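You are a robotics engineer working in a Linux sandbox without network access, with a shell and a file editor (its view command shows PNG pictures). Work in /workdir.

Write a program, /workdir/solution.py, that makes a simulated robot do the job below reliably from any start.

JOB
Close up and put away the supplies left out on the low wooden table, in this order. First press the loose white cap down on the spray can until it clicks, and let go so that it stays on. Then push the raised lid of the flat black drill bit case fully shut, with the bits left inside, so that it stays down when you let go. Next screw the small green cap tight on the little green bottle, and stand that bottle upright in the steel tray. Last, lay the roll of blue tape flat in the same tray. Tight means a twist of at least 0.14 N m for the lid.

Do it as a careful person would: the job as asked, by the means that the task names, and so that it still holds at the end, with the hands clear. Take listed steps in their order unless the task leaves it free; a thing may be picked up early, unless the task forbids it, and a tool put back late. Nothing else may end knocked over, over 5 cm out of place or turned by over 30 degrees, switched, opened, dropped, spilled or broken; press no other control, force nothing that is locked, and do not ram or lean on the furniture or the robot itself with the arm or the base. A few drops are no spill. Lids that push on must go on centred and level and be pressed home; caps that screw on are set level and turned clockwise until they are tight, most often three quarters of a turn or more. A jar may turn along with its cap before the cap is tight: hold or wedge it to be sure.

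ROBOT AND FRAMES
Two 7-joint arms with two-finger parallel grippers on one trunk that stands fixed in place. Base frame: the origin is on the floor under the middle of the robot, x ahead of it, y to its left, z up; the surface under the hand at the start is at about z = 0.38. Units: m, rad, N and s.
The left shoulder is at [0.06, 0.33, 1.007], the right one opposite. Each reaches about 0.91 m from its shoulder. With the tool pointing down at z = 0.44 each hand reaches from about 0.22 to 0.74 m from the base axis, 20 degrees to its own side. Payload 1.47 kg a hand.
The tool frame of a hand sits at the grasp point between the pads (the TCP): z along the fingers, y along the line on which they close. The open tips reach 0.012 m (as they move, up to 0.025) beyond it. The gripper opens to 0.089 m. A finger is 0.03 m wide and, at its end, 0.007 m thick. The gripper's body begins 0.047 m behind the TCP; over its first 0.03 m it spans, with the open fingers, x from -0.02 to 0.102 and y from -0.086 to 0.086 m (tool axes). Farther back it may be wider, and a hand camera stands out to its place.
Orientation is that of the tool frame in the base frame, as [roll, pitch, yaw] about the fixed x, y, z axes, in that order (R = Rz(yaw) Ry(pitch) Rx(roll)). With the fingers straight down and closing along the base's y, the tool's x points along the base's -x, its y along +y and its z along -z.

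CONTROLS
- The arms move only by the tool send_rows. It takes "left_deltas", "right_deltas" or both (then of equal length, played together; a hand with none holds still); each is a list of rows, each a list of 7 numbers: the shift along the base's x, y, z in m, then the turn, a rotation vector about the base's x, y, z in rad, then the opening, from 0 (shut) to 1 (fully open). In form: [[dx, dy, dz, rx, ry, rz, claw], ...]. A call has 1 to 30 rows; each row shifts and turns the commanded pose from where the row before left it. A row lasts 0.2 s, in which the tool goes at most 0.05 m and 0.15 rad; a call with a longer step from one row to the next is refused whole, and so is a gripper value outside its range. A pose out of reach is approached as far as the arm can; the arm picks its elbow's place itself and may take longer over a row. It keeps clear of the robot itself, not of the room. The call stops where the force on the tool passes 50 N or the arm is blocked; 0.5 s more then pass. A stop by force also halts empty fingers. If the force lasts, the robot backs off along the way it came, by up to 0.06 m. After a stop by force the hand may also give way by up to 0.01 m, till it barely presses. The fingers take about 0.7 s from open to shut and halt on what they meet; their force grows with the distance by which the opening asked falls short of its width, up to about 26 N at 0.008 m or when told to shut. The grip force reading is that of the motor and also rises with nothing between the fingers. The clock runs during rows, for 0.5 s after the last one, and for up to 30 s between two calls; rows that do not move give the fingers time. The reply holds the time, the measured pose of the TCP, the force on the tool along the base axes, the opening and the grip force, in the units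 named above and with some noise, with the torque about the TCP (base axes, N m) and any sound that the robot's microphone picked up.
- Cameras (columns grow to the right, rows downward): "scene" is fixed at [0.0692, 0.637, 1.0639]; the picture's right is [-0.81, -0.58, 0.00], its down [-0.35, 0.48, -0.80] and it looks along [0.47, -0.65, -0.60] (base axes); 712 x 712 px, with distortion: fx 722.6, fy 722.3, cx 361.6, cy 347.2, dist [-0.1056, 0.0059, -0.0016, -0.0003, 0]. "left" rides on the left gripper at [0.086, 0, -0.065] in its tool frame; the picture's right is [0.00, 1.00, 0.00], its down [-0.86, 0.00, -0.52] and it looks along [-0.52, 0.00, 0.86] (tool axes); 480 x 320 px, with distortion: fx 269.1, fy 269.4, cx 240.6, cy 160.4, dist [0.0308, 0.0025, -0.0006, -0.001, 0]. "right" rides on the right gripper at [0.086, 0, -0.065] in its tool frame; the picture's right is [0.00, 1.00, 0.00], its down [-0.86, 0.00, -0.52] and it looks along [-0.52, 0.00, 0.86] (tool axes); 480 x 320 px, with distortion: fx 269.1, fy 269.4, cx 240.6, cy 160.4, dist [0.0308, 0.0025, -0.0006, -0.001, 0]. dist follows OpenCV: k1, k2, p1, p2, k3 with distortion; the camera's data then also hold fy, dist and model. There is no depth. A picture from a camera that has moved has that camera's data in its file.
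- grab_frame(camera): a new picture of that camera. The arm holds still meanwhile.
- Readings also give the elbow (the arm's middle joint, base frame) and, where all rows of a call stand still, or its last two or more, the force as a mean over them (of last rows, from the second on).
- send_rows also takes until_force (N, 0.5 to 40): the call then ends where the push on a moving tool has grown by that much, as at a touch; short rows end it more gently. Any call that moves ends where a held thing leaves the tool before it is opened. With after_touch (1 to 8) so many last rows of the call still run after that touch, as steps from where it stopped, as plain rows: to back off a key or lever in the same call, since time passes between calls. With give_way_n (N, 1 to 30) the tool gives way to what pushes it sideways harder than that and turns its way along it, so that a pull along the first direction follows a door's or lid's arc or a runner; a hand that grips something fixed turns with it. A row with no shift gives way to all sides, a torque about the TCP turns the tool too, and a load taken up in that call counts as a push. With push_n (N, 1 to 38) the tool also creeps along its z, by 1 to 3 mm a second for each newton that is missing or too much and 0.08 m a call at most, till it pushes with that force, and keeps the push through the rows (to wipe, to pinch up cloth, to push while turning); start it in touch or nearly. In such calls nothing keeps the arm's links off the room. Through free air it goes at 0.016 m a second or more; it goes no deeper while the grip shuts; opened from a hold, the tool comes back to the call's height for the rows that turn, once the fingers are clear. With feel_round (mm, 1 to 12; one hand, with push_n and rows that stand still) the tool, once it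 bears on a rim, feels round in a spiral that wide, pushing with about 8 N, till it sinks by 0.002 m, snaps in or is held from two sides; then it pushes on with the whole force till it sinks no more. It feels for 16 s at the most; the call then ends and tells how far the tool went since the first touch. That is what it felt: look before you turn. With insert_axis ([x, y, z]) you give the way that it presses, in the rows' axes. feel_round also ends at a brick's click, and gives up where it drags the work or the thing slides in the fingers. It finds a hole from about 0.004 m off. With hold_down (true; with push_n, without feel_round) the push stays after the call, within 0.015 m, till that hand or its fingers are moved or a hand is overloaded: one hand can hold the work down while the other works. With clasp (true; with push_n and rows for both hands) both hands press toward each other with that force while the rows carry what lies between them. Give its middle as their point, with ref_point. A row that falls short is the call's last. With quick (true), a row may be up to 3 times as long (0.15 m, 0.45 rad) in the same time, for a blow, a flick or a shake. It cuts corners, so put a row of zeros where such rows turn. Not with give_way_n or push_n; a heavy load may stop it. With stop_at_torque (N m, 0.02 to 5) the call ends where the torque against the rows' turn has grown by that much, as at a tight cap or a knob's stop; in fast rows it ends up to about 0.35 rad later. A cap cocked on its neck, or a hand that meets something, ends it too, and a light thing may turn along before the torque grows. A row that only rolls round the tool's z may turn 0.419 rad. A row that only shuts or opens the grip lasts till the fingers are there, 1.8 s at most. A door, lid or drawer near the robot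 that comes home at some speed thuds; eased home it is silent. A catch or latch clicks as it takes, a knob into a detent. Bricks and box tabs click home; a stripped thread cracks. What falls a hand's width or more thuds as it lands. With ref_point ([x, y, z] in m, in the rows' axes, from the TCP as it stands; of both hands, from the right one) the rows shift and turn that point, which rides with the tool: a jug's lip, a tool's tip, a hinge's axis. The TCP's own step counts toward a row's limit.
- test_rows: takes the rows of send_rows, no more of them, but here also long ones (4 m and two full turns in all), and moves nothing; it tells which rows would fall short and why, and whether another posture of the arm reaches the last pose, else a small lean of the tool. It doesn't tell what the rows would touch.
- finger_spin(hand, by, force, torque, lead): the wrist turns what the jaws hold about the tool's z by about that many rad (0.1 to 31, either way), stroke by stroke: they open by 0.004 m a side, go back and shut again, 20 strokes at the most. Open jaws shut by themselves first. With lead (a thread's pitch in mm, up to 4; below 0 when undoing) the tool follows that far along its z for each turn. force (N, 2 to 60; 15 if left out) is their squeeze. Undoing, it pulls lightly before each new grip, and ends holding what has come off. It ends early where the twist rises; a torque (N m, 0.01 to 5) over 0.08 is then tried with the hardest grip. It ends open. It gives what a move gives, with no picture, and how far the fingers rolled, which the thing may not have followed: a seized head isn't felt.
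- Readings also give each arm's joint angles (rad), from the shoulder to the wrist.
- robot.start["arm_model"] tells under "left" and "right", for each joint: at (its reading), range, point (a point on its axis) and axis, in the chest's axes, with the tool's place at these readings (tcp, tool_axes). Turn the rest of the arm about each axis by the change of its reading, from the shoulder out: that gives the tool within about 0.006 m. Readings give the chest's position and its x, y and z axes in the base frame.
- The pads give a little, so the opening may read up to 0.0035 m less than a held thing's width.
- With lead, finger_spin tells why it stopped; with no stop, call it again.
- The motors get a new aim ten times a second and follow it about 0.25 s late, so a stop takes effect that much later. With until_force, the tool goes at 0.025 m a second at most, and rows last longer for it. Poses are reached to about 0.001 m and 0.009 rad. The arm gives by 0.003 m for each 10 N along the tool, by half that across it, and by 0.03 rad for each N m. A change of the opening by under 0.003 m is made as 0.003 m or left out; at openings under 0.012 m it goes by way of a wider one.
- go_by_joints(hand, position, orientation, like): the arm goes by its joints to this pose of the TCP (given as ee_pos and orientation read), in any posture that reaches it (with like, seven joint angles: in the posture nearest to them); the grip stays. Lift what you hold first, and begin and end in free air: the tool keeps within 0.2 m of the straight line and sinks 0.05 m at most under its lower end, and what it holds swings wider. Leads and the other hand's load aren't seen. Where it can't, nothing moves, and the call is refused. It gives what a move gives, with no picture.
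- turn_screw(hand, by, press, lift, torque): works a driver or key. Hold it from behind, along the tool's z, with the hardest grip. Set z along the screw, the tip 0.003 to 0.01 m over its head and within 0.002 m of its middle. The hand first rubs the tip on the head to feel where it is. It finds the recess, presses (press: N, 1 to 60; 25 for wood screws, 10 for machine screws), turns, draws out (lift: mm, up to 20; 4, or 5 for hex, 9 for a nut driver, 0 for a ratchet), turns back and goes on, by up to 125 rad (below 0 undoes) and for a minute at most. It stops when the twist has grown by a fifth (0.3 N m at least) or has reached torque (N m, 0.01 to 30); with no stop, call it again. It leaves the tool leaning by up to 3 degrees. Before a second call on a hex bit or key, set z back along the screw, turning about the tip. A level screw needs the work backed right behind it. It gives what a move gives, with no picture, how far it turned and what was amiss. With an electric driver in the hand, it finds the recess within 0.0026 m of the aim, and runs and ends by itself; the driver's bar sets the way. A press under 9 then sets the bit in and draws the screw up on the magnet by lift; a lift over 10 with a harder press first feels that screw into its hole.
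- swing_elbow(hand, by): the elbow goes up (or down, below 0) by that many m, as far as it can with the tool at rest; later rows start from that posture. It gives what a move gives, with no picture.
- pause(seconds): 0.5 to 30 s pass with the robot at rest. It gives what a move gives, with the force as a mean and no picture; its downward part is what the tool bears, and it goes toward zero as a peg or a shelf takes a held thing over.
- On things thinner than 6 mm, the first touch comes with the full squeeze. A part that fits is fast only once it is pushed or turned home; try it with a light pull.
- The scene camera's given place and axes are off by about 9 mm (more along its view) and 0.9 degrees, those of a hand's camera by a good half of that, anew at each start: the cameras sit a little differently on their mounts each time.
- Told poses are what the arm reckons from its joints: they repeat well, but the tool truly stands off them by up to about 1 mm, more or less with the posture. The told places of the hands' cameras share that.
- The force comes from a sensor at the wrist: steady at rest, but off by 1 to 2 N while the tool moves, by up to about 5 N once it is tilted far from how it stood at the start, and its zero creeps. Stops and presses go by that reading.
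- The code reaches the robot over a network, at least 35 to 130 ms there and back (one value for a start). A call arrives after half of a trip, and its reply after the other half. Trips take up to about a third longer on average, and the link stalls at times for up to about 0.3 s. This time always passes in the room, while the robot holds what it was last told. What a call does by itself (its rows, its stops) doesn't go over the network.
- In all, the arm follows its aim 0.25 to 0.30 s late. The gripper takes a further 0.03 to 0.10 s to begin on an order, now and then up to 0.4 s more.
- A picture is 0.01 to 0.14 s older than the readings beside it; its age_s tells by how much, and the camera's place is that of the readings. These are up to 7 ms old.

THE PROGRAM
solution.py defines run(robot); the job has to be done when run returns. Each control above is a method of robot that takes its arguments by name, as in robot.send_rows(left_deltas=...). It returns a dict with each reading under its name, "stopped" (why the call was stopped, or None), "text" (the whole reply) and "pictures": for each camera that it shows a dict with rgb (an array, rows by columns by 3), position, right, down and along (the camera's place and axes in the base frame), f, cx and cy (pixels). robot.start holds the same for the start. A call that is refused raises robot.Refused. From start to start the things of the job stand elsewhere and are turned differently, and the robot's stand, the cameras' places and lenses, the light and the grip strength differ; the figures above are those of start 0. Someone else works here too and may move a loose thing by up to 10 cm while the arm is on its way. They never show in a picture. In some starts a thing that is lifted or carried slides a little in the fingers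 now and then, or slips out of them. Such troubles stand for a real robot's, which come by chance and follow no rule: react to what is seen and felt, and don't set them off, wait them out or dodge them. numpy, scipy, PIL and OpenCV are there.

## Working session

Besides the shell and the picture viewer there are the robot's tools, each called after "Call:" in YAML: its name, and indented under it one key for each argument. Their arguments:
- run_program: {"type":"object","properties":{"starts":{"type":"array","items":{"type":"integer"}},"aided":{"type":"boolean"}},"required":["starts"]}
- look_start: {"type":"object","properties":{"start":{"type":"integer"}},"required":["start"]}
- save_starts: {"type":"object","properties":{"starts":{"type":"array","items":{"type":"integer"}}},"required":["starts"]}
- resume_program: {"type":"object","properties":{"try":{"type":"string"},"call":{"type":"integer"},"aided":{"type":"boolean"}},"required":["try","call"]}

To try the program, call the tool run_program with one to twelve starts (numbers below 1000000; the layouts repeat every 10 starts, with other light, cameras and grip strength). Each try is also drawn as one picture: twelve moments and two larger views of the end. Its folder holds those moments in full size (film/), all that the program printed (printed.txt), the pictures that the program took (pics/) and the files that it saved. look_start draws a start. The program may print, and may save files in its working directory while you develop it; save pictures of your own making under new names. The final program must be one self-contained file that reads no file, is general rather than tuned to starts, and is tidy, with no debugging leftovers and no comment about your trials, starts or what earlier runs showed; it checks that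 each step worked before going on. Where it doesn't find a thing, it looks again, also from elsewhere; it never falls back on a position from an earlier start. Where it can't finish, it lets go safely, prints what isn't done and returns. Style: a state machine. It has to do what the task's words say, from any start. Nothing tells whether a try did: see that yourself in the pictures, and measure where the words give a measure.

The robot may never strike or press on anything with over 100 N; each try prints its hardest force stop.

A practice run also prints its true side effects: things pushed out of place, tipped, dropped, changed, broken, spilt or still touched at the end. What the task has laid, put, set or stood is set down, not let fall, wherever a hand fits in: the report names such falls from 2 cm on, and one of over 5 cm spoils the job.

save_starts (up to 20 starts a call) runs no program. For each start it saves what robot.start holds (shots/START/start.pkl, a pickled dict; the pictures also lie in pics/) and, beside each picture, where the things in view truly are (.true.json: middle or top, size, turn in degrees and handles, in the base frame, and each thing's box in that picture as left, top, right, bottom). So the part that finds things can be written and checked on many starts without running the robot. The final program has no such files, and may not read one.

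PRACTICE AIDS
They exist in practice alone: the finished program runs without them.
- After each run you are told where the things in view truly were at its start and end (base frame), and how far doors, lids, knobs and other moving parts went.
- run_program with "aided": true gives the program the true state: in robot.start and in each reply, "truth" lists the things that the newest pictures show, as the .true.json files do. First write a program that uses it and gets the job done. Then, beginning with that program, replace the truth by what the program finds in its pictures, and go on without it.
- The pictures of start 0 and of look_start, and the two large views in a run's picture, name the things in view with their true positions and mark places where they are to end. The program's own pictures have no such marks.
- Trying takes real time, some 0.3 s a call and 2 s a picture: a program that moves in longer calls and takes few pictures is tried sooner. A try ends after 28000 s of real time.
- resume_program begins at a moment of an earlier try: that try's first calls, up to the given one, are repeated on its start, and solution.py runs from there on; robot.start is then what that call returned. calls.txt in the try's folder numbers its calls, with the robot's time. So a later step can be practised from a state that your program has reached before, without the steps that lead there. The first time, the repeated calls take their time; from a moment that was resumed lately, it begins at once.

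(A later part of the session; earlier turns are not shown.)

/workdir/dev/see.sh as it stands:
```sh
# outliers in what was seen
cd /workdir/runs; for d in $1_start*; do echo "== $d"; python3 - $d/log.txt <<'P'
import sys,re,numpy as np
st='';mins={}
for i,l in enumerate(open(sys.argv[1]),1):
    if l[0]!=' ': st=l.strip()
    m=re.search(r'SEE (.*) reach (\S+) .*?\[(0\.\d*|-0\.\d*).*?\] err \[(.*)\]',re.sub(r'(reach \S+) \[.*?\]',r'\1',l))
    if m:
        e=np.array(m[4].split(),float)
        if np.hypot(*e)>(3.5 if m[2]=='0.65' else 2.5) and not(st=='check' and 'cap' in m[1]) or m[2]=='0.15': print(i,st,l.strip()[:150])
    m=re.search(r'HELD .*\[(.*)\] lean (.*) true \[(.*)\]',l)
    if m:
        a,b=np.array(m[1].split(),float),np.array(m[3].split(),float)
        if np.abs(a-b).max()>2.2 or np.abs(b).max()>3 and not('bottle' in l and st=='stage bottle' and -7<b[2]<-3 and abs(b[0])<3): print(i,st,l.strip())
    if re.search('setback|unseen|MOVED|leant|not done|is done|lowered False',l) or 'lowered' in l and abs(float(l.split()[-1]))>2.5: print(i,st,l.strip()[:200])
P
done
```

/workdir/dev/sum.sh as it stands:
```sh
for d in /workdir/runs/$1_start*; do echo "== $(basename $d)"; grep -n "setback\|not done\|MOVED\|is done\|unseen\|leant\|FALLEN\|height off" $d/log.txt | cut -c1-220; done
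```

```bash
cd /workdir/dev; sh sum.sh 036 2>&1 | head -40; sh see.sh 036 2>&1 | cut -c1-190 | head -80
```

```text
== 036_start46
90:    HELD white cap unseen true [-0.8  0.3 -0. ] tilt 0
425:the job is done
== 036_start66
429:the job is done
== 036_start70
366:  setback: no clear way to the tape
523:the job is done
== 036_start71
167:  setback: the white cap does not come down on the spray can
202:  setback: the white cap cannot be set down
232:  setback: the white cap cannot be set down
264:  setback: the white cap cannot be set down
294:  setback: the white cap cannot be set down
326:  setback: the white cap cannot be set down
356:  setback: the white cap cannot be set down
357:not done: the white cap is not on the can
358:not done: the white cap is not pressed home
359:not done: the drill bit case is not shut
360:not done: the green cap is not tight on the bottle
361:not done: the bottle does not stand in the tray
362:not done: the tape does not lie in the tray
== 036_start72
428:the job is done
== 036_start73
93:    HELD white cap unseen true [-0.8 -1.5  1.1] tilt 0
335:  setback: no clear way to the tape
393:  setback: no clear way to the tape
449:  setback: no clear way to the tape
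505:  setback: no clear way to the tape
561:  setback: no clear way to the tape
617:  setback: no clear way to the tape
623:not done: the tape does not lie in the tray
== 036_start74
441:the job is done
== 036_start75
424:the job is done
== 036_start76
437:the job is done
== 036_start77
== 036_start46
90 fit white cap HELD white cap unseen true [-0.8  0.3 -0. ] tilt 0
225 seat green cap lowered True height 9.2
425 the job is done the job is done
== 036_start66
183 hold bottle SEE bottle reach 0.014 [0.5878 0.05   0.38  ]   [0.72 1.   0.61] err [ 3.8 -0. ]
429 the job is done the job is done
== 036_start70
188 hold bottle SEE bottle reach 0.014 [ 0.465  -0.1137  0.38  ]   [0.66 1.   0.55] err [5.  1.3]
234 seat green cap lowered True height 9.5
366 stow tape setback: no clear way to the tape
421 survey SEE green cap reach 0.65 [ 0.4015 -0.3558  0.38  ]   [0.2] err [ 133.5 -359.8]
422 survey SEE white cap reach 0.65 [ 0.3938 -0.3743  0.38  ]   [0.37] err [10.8 21.7]
523 the job is done the job is done
== 036_start71
70 fetch white cap SEE white cap reach 0.008 [ 0.2845 -0.168   0.38  ]   [0.4] err [4.5 2. ]
73 fetch white cap SEE white cap reach 0.008 [ 0.2922 -0.1691  0.38  ]   [0.39] err [12.2  0.9]
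86 fetch white cap SEE white cap reach 0.012 [ 0.2833 -0.1679  0.38  ]   [0.5] err [3.3 2.1]
89 fetch white cap SEE white cap reach 0.008 [ 0.2842 -0.1676  0.38  ]   [0.37] err [4.2 2.4]
92 fetch white cap SEE white cap reach 0.008 [ 0.2903 -0.1697  0.38  ]   [0.4] err [10.3  0.3]
105 fetch white cap SEE white cap reach 0.012 [ 0.2832 -0.1682  0.38  ]   [0.51] err [3.2 1.8]
108 fetch white cap SEE white cap reach 0.008 [ 0.2847 -0.1675  0.38  ]   [0.38] err [4.7 2.5]
111 fetch white cap SEE white cap reach 0.008 [ 0.2895 -0.1696  0.38  ]   [0.4] err [9.5 0.4]
115 fetch white cap HELD white cap 0.39 [-4.4 -0.3  0. ] lean -0.00 true [ 9.6 -0.   0.5] tilt 0
118 fetch white cap HELD white cap 0.40 [ 0.  -0.5 -0.3] lean -0.00 true [14.1  0.2  0.7] tilt 0
124 fit white cap HELD white cap 0.39 [ 2.1 -1.   0.3] lean 0.00 true [13.5 -0.3 -0.1] tilt 0
129 fit white cap HELD white cap 0.37 [0.  0.3 0.2] lean 0.00 true [11.4  1.  -0.2] tilt 0
134 fit white cap HELD white cap 0.26 [-0.   0.1  0.3] lean 0.00 true [10.8  0.8  0.5] tilt 1
135 fit white cap lowered True height 11.3
140 fit white cap HELD white cap 0.38 [-0.   0.2  0.5] lean 0.00 true [10.7  0.1  0.9] tilt 0
144 fit white cap HELD white cap 0.41 [0.  0.7 0. ] lean 0.00 true [10.9 -0.5  0.1] tilt 0
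149 fit white cap HELD white cap 0.30 [ 0.   0.6 -0.3] lean 0.00 true [10.9 -0.6 -0.3] tilt 1
150 fit white cap lowered True height 11.5
155 fit white cap HELD white cap 0.43 [0.1 0.8 0.4] lean 0.00 true [10.3 -0.9  0.7] tilt 0
159 fit white cap HELD white cap 0.46 [ 0.  -0.2 -0.1] lean 0.00 true [10.3 -2.3  0.1] tilt 0
164 fit white cap HELD white cap 0.33 [0.1 0.5 0.5] lean 0.00 true [10.7 -1.7  0.7] tilt 0
165 fit white cap lowered True height 11.2
167 fit white cap setback: the white cap does not come down on the spray can
175 recover HELD white cap 0.58 [-0.  -0.1  6.7] lean -0.00 true [ 9.9 -1.3 -0.1] tilt 0
179 recover HELD white cap 0.50 [ 0.  -0.1  0.3] lean -0.00 true [10.4 -1.4 -6.5] tilt 0
180 recover lowered True height 7.3
185 recover HELD white cap 0.58 [ 0.   0.2 -0.2] lean -0.00 true [10.5 -1.4 -7.5] tilt 0
189 recover HELD white cap 0.50 [0.  0.  0.4] lean -0.00 true [10.6 -1.5 -6.3] tilt 0
190 recover lowered True height 7.3
195 recover HELD white cap 0.59 [ 0.  -0.1 -0.4] lean -0.00 true [ 9.8 -1.9 -6.8] tilt 0
199 recover HELD white cap 0.50 [0.  0.1 0.3] lean -0.00 true [10.3 -1.6 -6.4] tilt 0
200 recover lowered True height 7.2
202 recover setback: the white cap cannot be set down
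207 recover HELD white cap 0.58 [ 0.  -0.1 -0.1] lean -0.00 true [10.2 -1.6 -7.2] tilt 0
211 recover HELD white cap 0.49 [0.  0.  0.4] lean -0.00 true [ 9.9 -0.7 -6.5] tilt 0
212 recover lowered True height 7.4
217 recover HELD white cap 0.58 [ 0.  -0.  -0.2] lean -0.00 true [10.5 -1.2 -7.2] tilt 0
220 recover HELD white cap 0.49 [ 0.  -0.   0.1] lean -0.00 true [10.7 -1.3 -6.5] tilt 0
221 recover lowered True height 7.1
225 recover HELD white cap 0.57 [0.  0.9 0.3] lean 0.00 true [10.9 -0.2 -7. ] tilt 0
229 recover HELD white cap 0.49 [-0.  -0.6  0. ] lean -0.00 true [ 9.9 -2.1 -6.7] tilt 0
230 recover lowered True height 7.2
232 recover setback: the white cap cannot be set down
238 recover HELD white cap 0.58 [ 0.   0.  -0.3] lean -0.00 true [10.8 -1.1 -7.6] tilt 0
242 recover HELD white cap 0.48 [-0.  -0.1  0.1] lean -0.00 true [ 9.8 -1.6 -6.5] tilt 0
243 recover lowered True height 7.1
247 recover HELD white cap 0.57 [ 0.   0.4 -0. ] lean -0.00 true [10.5 -1.  -6.2] tilt 0
251 recover HELD white cap 0.48 [ 0.  -0.3  0.3] lean -0.00 true [ 9.8 -2.  -6.3] tilt 0
252 recover lowered True height 7.1
257 recover HELD white cap 0.58 [-0.  -0.2 -0.4] lean -0.00 true [10.4 -1.3 -6.5] tilt 0
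261 recover HELD white cap 0.49 [0.  0.1 0.4] lean -0.00 true [10.2 -1.2 -6.2] tilt 0
262 recover lowered True height 7.1
264 recover setback: the white cap cannot be set down
269 recover HELD white cap 0.58 [-0.   0.1 -0.5] lean -0.00 true [ 9.8 -1.3 -7.2] tilt 0
273 recover HELD white cap 0.49 [0.  0.  0.6] lean -0.00 true [10.1 -1.4 -6. ] tilt 0
274 recover lowered True height 7.1
278 recover HELD white cap 0.58 [ 0.   0.  -0.2] lean 0.00 true [10.  -1.3 -7. ] tilt 0
281 recover HELD white cap 0.49 [ 0.  -0.2  0.2] lean -0.00 true [10.6 -1.6 -6.4] tilt 0
282 recover lowered True height 7.1
287 recover HELD white cap 0.57 [-0.   0.1 -0.3] lean -0.00 true [ 9.9 -1.  -7. ] tilt 0
291 recover HELD white cap 0.50 [0.  0.  0.3] lean -0.00 true [10.4 -1.4 -6.2] tilt 0
292 recover lowered True height 7.0
294 recover setback: the white cap cannot be set down
299 recover HELD white cap 0.58 [-0.  -0.2 -0.4] lean -0.00 true [10.2 -1.2 -6.5] tilt 0
303 recover HELD white cap 0.50 [ 0.  -0.   0.6] lean -0.00 true [10.4 -1.6 -5.9] tilt 0
```

```bash
cd /workdir/dev; wc -l parts/*; cat parts/a_head.py parts/c_motion.py
```

```text
   96 parts/a_head.py
  146 parts/b_camera.py
  177 parts/b_shapes.py
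   57 parts/b_truth.py
  181 parts/b_vision.py
  447 parts/c_motion.py
  724 parts/d_job.py
   27 parts/z_dev.py
 1855 total
"""Closes up the supplies on the low table and puts them away, as a state machine.

A hand's pose is [x, y, z, yaw, tilt]: yaw is the heading that points away from the hand's
camera, and tilt swings the fingers from straight down toward that heading. The fingers
always close along a level line, so a thing that is held stays upright at any yaw.
"""
import collections
import enum
import itertools
from dataclasses import dataclass, field, replace

import cv2
import numpy as np
from scipy.spatial.transform import Rotation

TABLE, TABLE_DEPTH, WALL_GAP = 0.38, 0.43, 0.01
UP = np.array([0.0, 0.0, 1.0])
FULL = 0.0888
SHOULDER = {'left': np.array([0.06, 0.33, 1.007]), 'right': np.array([0.06, -0.33, 1.007])}
OUTWARD = {'left': 1.0, 'right': -1.0}

CAN, WHITE_CAP, CASE = 'spray can', 'white cap', 'drill bit case'
BOTTLE, GREEN_CAP, TAPE, TRAY = 'bottle', 'green cap', 'tape', 'tray'
RADIUS = {CAN: 0.033, WHITE_CAP: 0.033, BOTTLE: 0.022, GREEN_CAP: 0.014, TAPE: 0.031}
HEIGHT = {CAN: 0.179, WHITE_CAP: 0.051, BOTTLE: 0.128, GREEN_CAP: 0.016, TAPE: 0.019}
CAP_SEAT = {CAN: 0.147, BOTTLE: 0.118}
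NECK, COLLAR, BOTTLE_SHOULDER = 0.011, 0.1105, 0.105
# The height on a thing's axis at which the pads take it, and how far past the TCP that point lies.
GRASP = {WHITE_CAP: (0.038, 0.0), BOTTLE: (0.115, 0.018), GREEN_CAP: (0.0105, 0.018), TAPE: (0.011, 0.014)}
CASE_SIZE = (0.028, 0.06, 0.02)
TRAY_FLOOR, TRAY_RIM = (0.071, 0.046, 0.004), (0.08, 0.055, 0.025)


class Setback(Exception):
    """A step did not work out; the job goes on from a fresh look."""


@dataclass
class Thing:
    """Where a thing is: the middle of its foot, its turn, and the way its own top points."""
    name: str
    at: np.ndarray
    yaw: float = 0.0
    axis: np.ndarray = field(default_factory=UP.copy)
    lid: float = 0.0
    closed: bool = False
    squeeze: float = 1.0


def unit(v):
    return v / (np.linalg.norm(v, axis=-1, keepdims=True) + 1e-12)


def wrap(angle):
    return (angle + np.pi) % (2 * np.pi) - np.pi


def heading(yaw):
    return np.stack([np.cos(yaw), np.sin(yaw), np.zeros_like(yaw)], -1)


def turned(yaw):
    return Rotation.from_euler('z', yaw).as_matrix()


def apart(a, b):
    return np.linalg.norm(np.asarray(a)[..., :2] - np.asarray(b)[..., :2], axis=-1)


def grid(*values):
    return np.array(list(itertools.product(*values)), float)


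def pose_of(point, yaw, tilt):
    yaw, tilt, _ = np.broadcast_arrays(yaw, tilt, np.asarray(point)[..., 0])
    return np.concatenate([np.broadcast_to(point, yaw.shape + (3,)), yaw[..., None], tilt[..., None]], -1)


def moved(pose, shift=(0, 0, 0), up=0.0, yaw=0.0, tilt=0.0):
    return pose + pose_of(np.asarray(shift) + up * UP, yaw, tilt)


def tool_axes(pose):
    ahead, tilt = heading(pose[..., 3]), pose[..., 4, None]
    x = -np.cos(tilt) * ahead - np.sin(tilt) * UP
    z = np.sin(tilt) * ahead - np.cos(tilt) * UP
    return np.stack([x, np.cross(z, x), z], -1)


def drawn_back(pose, distance):
    return moved(pose, -distance * tool_axes(pose)[..., 2])


def tip_length(width):
    """How far the fingertips reach past the TCP at this opening."""
    return np.sqrt(0.055 ** 2 - (width / 2 - 0.0089) ** 2) - 0.030


# ---------------------------------------------------------------- room and reach

def hand_spheres(width):
    """The hand as spheres [x, y, z, radius] in its tool frame."""
    tip, pad = tip_length(width), width / 2
    half = [(x, pad + 0.0035, tip - z, 0.004) for x in (-0.011, 0, 0.011) for z in (0.004, 0.013, 0.022)]
    half += [(x, pad + 0.007, tip - z, 0.008) for x in (-0.007, 0.007) for z in (0.034, 0.047)]
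    knuckle = 0.043 + 0.35 * width
    half += [(0, (pad + knuckle) / 2, tip - 0.056, 0.014), (0, knuckle, tip - 0.064, 0.015),
             (0, 0.036, -0.068, 0.023), (0, 0.022, -0.098, 0.036), (-0.039, 0.005, -0.093, 0.019)]
    middle = [(0, 0, -0.069, 0.023), (-0.039, 0, -0.108, 0.021), (0.095, 0, -0.078, 0.028),
              (0.06, 0, -0.105, 0.014)] + [(0, 0, -z, 0.048) for z in (0.14, 0.18, 0.22, 0.26)]
    half = np.array(half)
    return np.concatenate([half, half * [1, -1, 1, 1], middle])


def wrist_centre(side, poses):
    along = tool_axes(poses)[..., 2]
    on_axis = poses[..., :3] - 0.247 * along
    inward = SHOULDER[side] - on_axis
    return on_axis + 0.076 * unit(inward - along * np.sum(inward * along, -1, keepdims=True))


def spheres_at(side, poses, width, load=None):
    """Middles and radii of the spheres that make up hand, load and wrist in these poses."""
    hand = np.concatenate([hand_spheres(width), load.spheres()]) if load else hand_spheres(width)
    wrist = wrist_centre(side, poses)
    bulge = wrist + 0.05 * heading(bearing(side, wrist) + OUTWARD[side] * np.pi / 2)
    points = poses[..., None, :3] + hand[:, :3] @ np.swapaxes(tool_axes(poses), -1, -2)
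    return np.concatenate([points, np.stack([wrist, bulge], -2)], -2), np.append(hand[:, 3], [0.055, 0.05])


def bearing(side, points):
    """The heading from a shoulder to these points."""
    way = np.asarray(points)[..., :3] - SHOULDER[side]
    return np.arctan2(way[..., 1], way[..., 0])


def raised(side, x, y, tilt=0.0):
    """Poses high over the table, with the hand's camera turned toward the robot's middle."""
    point = np.stack(np.broadcast_arrays(x, y, 0.76 if tilt else 0.78), -1)
    return pose_of(point, bearing(side, point) + OUTWARD[side] * 0.55, tilt)


def reach_cost(side, poses):
    """Grows as the arm nears its full stretch; infinite beyond it or beyond the wrist's turn."""
    spare = 0.642 - np.linalg.norm(wrist_centre(side, poses) - SHOULDER[side], axis=-1)
    twist = OUTWARD[side] * (poses[..., 3] - bearing(side, poses))
    cost = 0.012 / (np.clip(spare, 0, 0.07) + 0.006) + 0.8 * np.clip(-twist, 0, None)
    return np.where((spare > 0) & (twist > -0.65) & (twist < 6.0), cost, np.inf)


@dataclass
class Block:
    """An upright box with rounded corners; with a wall thickness, only its sides."""
    middle: np.ndarray
    half: tuple
    yaw: float = 0.0
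    corner: float = 0.0
    wall: float = 0.0

    def distance(self, points):
        q = np.abs((points - self.middle) @ turned(self.yaw)) - self.half
        x, y, z = q[..., 0] + self.corner, q[..., 1] + self.corner, q[..., 2]
        side = np.hypot(np.maximum(x, 0), np.maximum(y, 0)) + np.minimum(np.maximum(x, y), 0) - self.corner
        if self.wall:
            side = np.abs(side + self.wall / 2) - self.wall / 2
        return np.hypot(np.maximum(side, 0), np.maximum(z, 0)) + np.minimum(np.maximum(side, z), 0)


def post(at, radius, height):
    return Block(at + UP * height / 2, (radius, radius, height / 2), corner=radius)


def blocks_of(thing):
    name, at = thing.name, thing.at
    if name == TRAY:
        x, y, z = TRAY_RIM
        return [Block(at + UP * z / 2, (x, y, z / 2), thing.yaw, 0.02, x - TRAY_FLOOR[0])]
    if name == CASE:
        x, y, z = CASE_SIZE
        swing = -np.cos(thing.lid) * heading(thing.yaw) + np.sin(thing.lid) * UP
        hinge = at + x * heading(thing.yaw) + z * UP
        lid = [Block(hinge + swing * part, (0.007, y, 0.007), thing.yaw) for part in (0.015, 0.035, 0.055)]
        return [Block(at + UP * 0.013, (x, y, 0.013), thing.yaw)] + (lid if thing.lid > 0.2 else [])
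    if name == BOTTLE:
        return [post(at, RADIUS[name], 0.095), post(at, RADIUS[GREEN_CAP], 0.134 if thing.closed else HEIGHT[name])]
    return [post(at, RADIUS[name], CAP_SEAT[CAN] + HEIGHT[WHITE_CAP] if thing.closed else HEIGHT[name])]


@dataclass
class Load:
    """A thing in a hand: the middle of its foot in the tool frame, and the tilt that keeps it upright."""
    name: str
    width: float
    foot: np.ndarray
    level: float
    closed: bool = False

    @property
    def release(self):
        """The opening that lets it go. The bottle, which a touch would tip, gets all the room."""
        return FULL if self.name == BOTTLE else 2 * RADIUS[self.name] + 0.007

    def held(self, arm):
        """The thing as that arm now holds it."""
        axis = arm.axes @ tool_axes(pose_of(UP, 0.0, self.level))[2]
        squeeze = self.width / (2 * RADIUS[WHITE_CAP]) if self.name == WHITE_CAP else 1.0
        return Thing(self.name, arm.pose[:3] + arm.axes @ self.foot, arm.pose[3], axis, closed=self.closed, squeeze=squeeze)

    def spheres(self):
        rim = (RADIUS[self.name] - 0.003) * heading(np.arange(12) * np.pi / 6)
        levels = np.linspace(0.003, min(HEIGHT[self.name], 0.09) - 0.003, 3)
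        points = np.concatenate([rim + UP * level for level in levels] + [[UP * levels[0]]])
        points = self.foot + points @ tool_axes(pose_of(UP, 0.0, self.level))
        return np.column_stack([points, np.full(len(points), 0.003)])

    def pose_at(self, point, yaw):
        """The hand's pose in which the thing stands upright on this point."""
        pose = pose_of(point, yaw, self.level)
        return moved(pose, -tool_axes(pose) @ self.foot)


def grasp_of(name, tilt, closed=False):
    """How a thing comes to lie in a hand that takes it from above with this tilt."""
    (height, depth), width, floor, corner = GRASP[name], 2 * RADIUS[name], 0.0, 0.015
    if name == BOTTLE:
        # On the closed bottle the fingertips go well past the cap's lower rim, where they could catch.
        width, floor, corner = (2 * RADIUS[GREEN_CAP], BOTTLE_SHOULDER, 0.008) if closed else (2 * NECK, COLLAR, 0.008)
    height = max(height, floor + 0.003 + (tip_length(width) - depth) * np.cos(tilt) + corner * abs(np.sin(tilt)))
    return Load(name, width, depth * UP - height * tool_axes(pose_of(UP, 0.0, tilt))[2], tilt, closed)


class Room:
    """What is known to stand where, and how far a hand would keep from it."""

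    def __init__(self):
        self.things = {}
        self.wall = None
        self.bolts = []
        self.footprints = []
        self.parking = {}

    def blocks(self, skip=()):
        found = [Block(np.array([0.0, 0.0, 0.71]), (0.15, 0.46, 0.03))]
        if self.wall:
            yaw, offset = self.wall
            found.append(Block(heading(yaw) * (offset + 0.5), (0.5, 3.0, 3.0), yaw))
        for name, thing in self.things.items():
            if name not in skip:
                found += blocks_of(thing)
        if TRAY in self.things:
            tray = self.things[TRAY]
            found += [post(tray.at + turned(tray.yaw) @ bolt, 0.011, 0.02) for bolt in self.bolts]
        return found

    def gaps(self, side, poses, width, skip=(), load=None, more=()):
        """For each pose, the gap that hand, wrist and load leave to each block."""
        points, radii = spheres_at(side, poses, width, load)
        skip = (*skip, load.name) if load else skip
        return np.stack([(block.distance(points) - radii).min(-1) for block in [*self.blocks(skip), *more]], -1)

    def cost(self, side, paths, width, skip=(), load=None):
        """How cramped each path (an array of poses) is; infinite where it cannot be taken."""
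        cost = reach_cost(side, paths).max(-1)
        able = np.isfinite(cost)
        parked = [post(pose[:3] - 0.025 * heading(pose[3]) - 0.17 * UP, 0.095, 0.5)
                  for other, pose in self.parking.items() if other not in (side, *skip)]
        gaps = self.gaps(side, paths[able], width, skip, load, parked).min(-2)
        cramp = 0.02 / (np.clip(gaps, 0, 0.06) + 0.002) - 0.02 / 0.062
        cost[able] += np.where(gaps > 0.0005, cramp, np.inf).sum(-1)
        return cost

    def spots(self, spacing):
        """Places that are surely on the table: they lie between places where things have stood."""
        hull = cv2.convexHull(np.array(self.footprints, np.float32)[:, :2] * 1000)
        low, high = hull.min((0, 1)) / 1000, hull.max((0, 1)) / 1000
        places = grid(np.arange(low[0], high[0], spacing), np.arange(low[1], high[1], spacing), [TABLE])
        return places[[cv2.pointPolygonTest(hull, (x * 1000, y * 1000), False) >= 0 for x, y, _ in places]]

    def free_radius(self, places, skip=()):
        """How far the nearest thing is from each place on the table."""
        blocks = [Block(b.middle, b.half, b.yaw, b.corner) for b in self.blocks(skip)]
        return np.min([block.distance(places + UP * 0.01) for block in blocks], 0)

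    def over_tray(self, places, margin=0.0):
        tray = self.things[TRAY]
        return (np.abs((places - tray.at) @ turned(tray.yaw))[..., :2] < np.subtract(TRAY_FLOOR[:2], margin)).all(-1)

    def in_tray(self, name):
        return bool(self.over_tray(self.things[name].at, RADIUS[name] - 0.006))


def sampled(path, spacing=0.02):
    """Poses all along the straight legs of a path."""
    poses = [path[0]]
    for a, b in zip(path, path[1:]):
        steps = int(max(np.linalg.norm((b - a)[:3]), 0.12 * np.abs(b - a)[3:].max()) / spacing) + 1
        poses += list(np.linspace(a, b, steps + 1)[1:])
    return np.array(poses)


# ---------------------------------------------------------------- arms

LINK_RADIUS = 0.052


class Link:
    """The robot, with its latest readings."""

    def __init__(self, robot):
        self.robot = robot
        self.reply = robot.start

    def call(self, control, **arguments):
        try:
            self.reply = getattr(self.robot, control)(**arguments)
        except self.robot.Refused as refusal:
            raise Setback(f'{control} was refused: {refusal}') from refusal
        trace(self, control, arguments)  #DEV
        return self.reply

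    @property
    def snapped(self):
        """Whether the last call was heard to snap something home."""
        return any(word in self.reply['text'] for word in ('snap', 'click'))

    def fits(self, rows):
        """Whether the arms could follow these rows (by side) from where they are."""
        length = max(map(len, rows.values()))
        deltas = {f'{side}_deltas': own + [[0.0] * 6 + own[-1][6:]] * (length - len(own)) for side, own in rows.items()}
        try:
            text = self.robot.test_rows(**deltas)['text']
        except self.robot.Refused as refusal:
            print('      test refused', refusal)  #DEV
            return False
        if 'fall short' in text: print('      test:', text[:170].replace('\n', ' | '))  #DEV
        return 'fall short' not in text


def link_gap(own, others):
    return np.linalg.norm(own[..., None, :] - others, axis=-1).min((-1, -2)) - 2 * LINK_RADIUS


class Chain:
    """An arm's joints. Like the robot, it follows a path with the least motion of the joints."""

    def __init__(self, side, model, chest):
        self.side = side
        self.rest, self.limits = np.array(model['at']), np.array(model['range']).T
        self.points, self.axes = np.add(model['point'], chest), unit(np.array(model['axis']))
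        self.tcp, self.tool = np.add(model['tcp'], chest), np.array(model['tool_axes']).T

    def forward(self, joints):
        """The TCP, the tool's axes, and a point on each joint's axis with its direction."""
        turn, shift, points, axes = np.eye(3), np.zeros(3), [], []
        turns = Rotation.from_rotvec((joints - self.rest)[:, None] * self.axes).as_matrix()
        for point, axis, own in zip(self.points, self.axes, turns):
            points.append(turn @ point + shift)
            axes.append(turn @ axis)
            shift, turn = shift + turn @ (point - own @ point), turn @ own
        return turn @ self.tcp + shift, turn @ self.tool, np.array(points), np.array(axes)

    def links(self, joints):
        """Middles of the spheres that make up the arm; its elbow and its wrist bulge outward."""
        tcp, tool, points, axes = self.forward(joints)
        line = np.linspace(points[4] - axes[4] * ((points[4] - points[3]) @ axes[4]), points[4], 5)
        bulges = np.concatenate([np.outer([0.07, 0.06, 0.06, 0.04], axes[3]), np.outer([0.035, 0.06], axes[5])])
        outer = np.concatenate([points[3:4], line]) + OUTWARD[self.side] * bulges
        return np.concatenate([points[2:4], line, outer, tcp - np.outer([0.247, 0.17], tool[:, 2])])

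    def swung(self, joints, pose, third):
        """The joints at the same pose with the elbow swung round till the third joint reads so."""
        joints = joints.copy()
        for value in np.repeat(np.linspace(joints[2], third, 5), 4):
            joints[2] = value
            joints += np.clip(self.step(joints, pose, np.arange(7) != 2), -0.3, 0.3)
        return joints

    def straight(self, pose):
        """The joints at a raised pose with the elbow up and the wrist unwound."""
        out, ahead = OUTWARD[self.side], bearing(self.side, pose)
        return self.swung(np.array([-out * ahead - 0.3, 0.3, 0.5, 2.4, -0.1, 0.7, out * (pose[3] - ahead) - 3.0]), pose, 0.5)

    def margins(self, joints):
        return np.minimum(joints - self.limits[0], self.limits[1] - joints)

    def step(self, joints, pose, free=np.ones(7)):
        """The least change of the free joints that brings the tool toward a pose."""
        tcp, tool, points, axes = self.forward(joints)
        error = np.append(pose[:3] - tcp, 0.3 * Rotation.from_matrix(tool_axes(pose) @ tool.T).as_rotvec())
        jacobian = free[:, None] * np.hstack([np.cross(axes, tcp - points), 0.3 * axes])
        return jacobian @ np.linalg.solve(jacobian.T @ jacobian + 1e-4 * np.eye(6), error)

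    def follow(self, joints, poses, margin):
        """The joints at each pose of a path; None if one of them comes too near its end."""
        needed, trail = np.minimum(margin, self.margins(joints) - 0.02), [joints]
        for pose in poses:
            trail.append(trail[-1] + self.step(trail[-1], pose))
            if (self.margins(trail[-1]) < needed).any() or np.abs(trail[-1] - trail[-2]).max() > 0.6:
                return None
        return np.array(trail)


class Arm:
    """One arm. Rows count from the pose last commanded, so that pose is kept as `aim`."""

    def __init__(self, link, side):
        self.link, self.side = link, side
        self.width = FULL
        self.load = None
        self.aim, self.aim_axes = np.zeros(5), None
        self.chain = Chain(side, link.reply['arm_model'][side], link.reply['chest position'])
        self.aim_at_reading()
        self.home = raised(side, 0.42, self.pose[1], -0.2)

    def read(self, name):
        return np.array(self.link.reply[f'{self.side}_{name}'], float)

    @property
    def axes(self):
        return Rotation.from_euler('xyz', self.read('orientation')).as_matrix()

    @property
    def joints(self):
        return self.read('joint angles')

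    @property
    def pose(self):
        axes = self.axes
        yaw = self.aim[3] + wrap(np.arctan2(-axes[0, 1], axes[1, 1]) - self.aim[3])
        return pose_of(self.read('ee_pos'), yaw, np.arctan2(axes[:, 2] @ heading(yaw), -axes[2, 2]))

    @property
    def span(self):
        """The opening that the fingers have, or are about to have."""
        return self.load.width if self.load else self.width

    @property
    def foot(self):
        """Where the middle of the load's foot is."""
        return self.load.held(self).at

    def aim_at_reading(self):
        self.aim, self.aim_axes = self.pose, self.axes

    def gap_to(self, other, poses):
        """How far this hand would be from the other hand in each of these poses."""
        points, radii = spheres_at(self.side, poses, self.span, self.load)
        others, other_radii = (part[:-2] for part in spheres_at(other.side, other.pose, other.read('opening')))
        return (np.linalg.norm(points[..., None, :] - others, axis=-1) - radii[:, None] - other_radii).min((-1, -2))

    def trail(self, joints, path, room, margin=0.08, gap=0.015):
        """The joints and links along a path, if the joints have room and the links keep clear of everything."""
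        trail = self.chain.follow(joints, sampled(path, 0.01), margin)
        if trail is None:
            return None, None
        links = np.array([self.chain.links(joints) for joints in trail[::3]])
        gaps = np.array([block.distance(links[:, :-2]).min(-1) - LINK_RADIUS for block in room.blocks()])
        return (trail, links) if (gaps.min(1) > np.minimum(gap, gaps[:, 0] - 0.003)).all() else (None, None)

    def take_up(self, pose, joints):
        """From close by, takes up a pose in the posture that these joints give."""
        if np.abs(joints - self.joints).max() > 0.2:
            print('    take up', self.joints, joints)  #DEV
            self.link.call('go_by_joints', hand=self.side, position=pose[:3].tolist(), like=joints.tolist(),
                           orientation=Rotation.from_matrix(tool_axes(pose)).as_euler('xyz').tolist())
            self.aim = pose
            self.aim_at_reading()
        self.go(pose)

    def straighten(self):
        self.take_up(self.home, self.chain.straight(self.home))

    def swing(self, third):
        pose = self.aim
        for value in np.linspace(self.joints[2], third, 3)[1:]:
            self.take_up(pose, self.chain.swung(self.joints, pose, value))

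    def steps(self, path, step, turn):
        """A path cut into one pose for each row."""
        poses = [self.aim]
        for goal in path:
            change = goal - poses[-1]
            count = int(max(np.linalg.norm(change[:3]) / step, np.hypot(*change[3:]) / turn)) + 1
            poses += list(np.linspace(poses[-1], goal, count + 1)[1:])
        return np.array(poses[1:])

    def rows(self, poses):
        shifts = np.diff(poses[:, :3], axis=0, prepend=[self.aim[:3]])
        axes = np.concatenate([[self.aim_axes], tool_axes(poses)])
        spins = Rotation.from_matrix(axes[1:] @ np.swapaxes(axes[:-1], 1, 2)).as_rotvec()
        return np.column_stack([shifts, spins, np.full(len(poses), self.width / FULL)]).tolist()

    def trial_rows(self, path):
        return self.rows(self.steps(path, 0.3, 1.2))

    def send(self, poses, **options):
        """Plays one row for each pose. Returns whether one of the options' stops ended them early."""
        for first in range(0, len(poses), 24):
            part = poses[first:first + 24]
            reply = self.link.call('send_rows', **{f'{self.side}_deltas': self.rows(part)}, **options)
            fell_short = 'out of reach' in reply['text']
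            if reply['stopped'] and "row's line" in reply['stopped']:
                line = sampled([self.aim, *part], 0.0002)
                self.aim = line[np.argmin(np.linalg.norm(line[:, :3] - self.read('ee_pos'), axis=1))]
                self.aim_axes = tool_axes(self.aim)
            elif reply['stopped'] or fell_short:
                self.aim_at_reading()
            else:
                self.aim, self.aim_axes = part[-1], tool_axes(part[-1])
            if self.load and self.read('opening') < 0.6 * self.load.width:
                name, self.load = self.load.name, None
                raise Setback(f'the {name} slipped from the fingers')
            if fell_short or reply['stopped'] and (not options or 'blocked' in reply['stopped']):
                raise Setback(f'the {self.side} arm did not get through: {reply["stopped"] or "out of reach"}')
            if reply['stopped']:
                return True
        return False

    def go(self, *path):
        """Moves along the legs of a path, coming to rest at each corner."""
        for goal in path:
            if np.abs(goal - self.aim).max() > 0.0002:
                self.send(self.steps([goal], 0.025 if self.load else 0.04, 0.115))

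    def settle(self, goal):
        """Goes to a pose in free air and makes up for what the arm is off by."""
        self.go(goal)
        if np.linalg.norm((goal - self.pose)[:3]) > 0.0015:
            self.aim = self.aim + 0.7 * (self.pose - self.aim) * [1, 1, 1, 0, 0]
            self.go(goal)

    def feel(self, *path, force=3.5):
        """Moves slowly along a path. Returns whether something was touched on the way."""
        return self.send(self.steps(path, 0.005, 0.1), until_force=force)

    def nudge(self, up=0.0, yaw=0.0, rows=1, **options):
        """Changes the commanded pose, whatever holds the tool back from it."""
        return self.send(np.linspace(self.aim, moved(self.aim, up=up, yaw=yaw), rows + 1)[1:], **options)

    def grip(self, width):
        self.load, self.width = None, float(min(width, FULL))
        self.nudge()
        return float(self.read('opening'))
```

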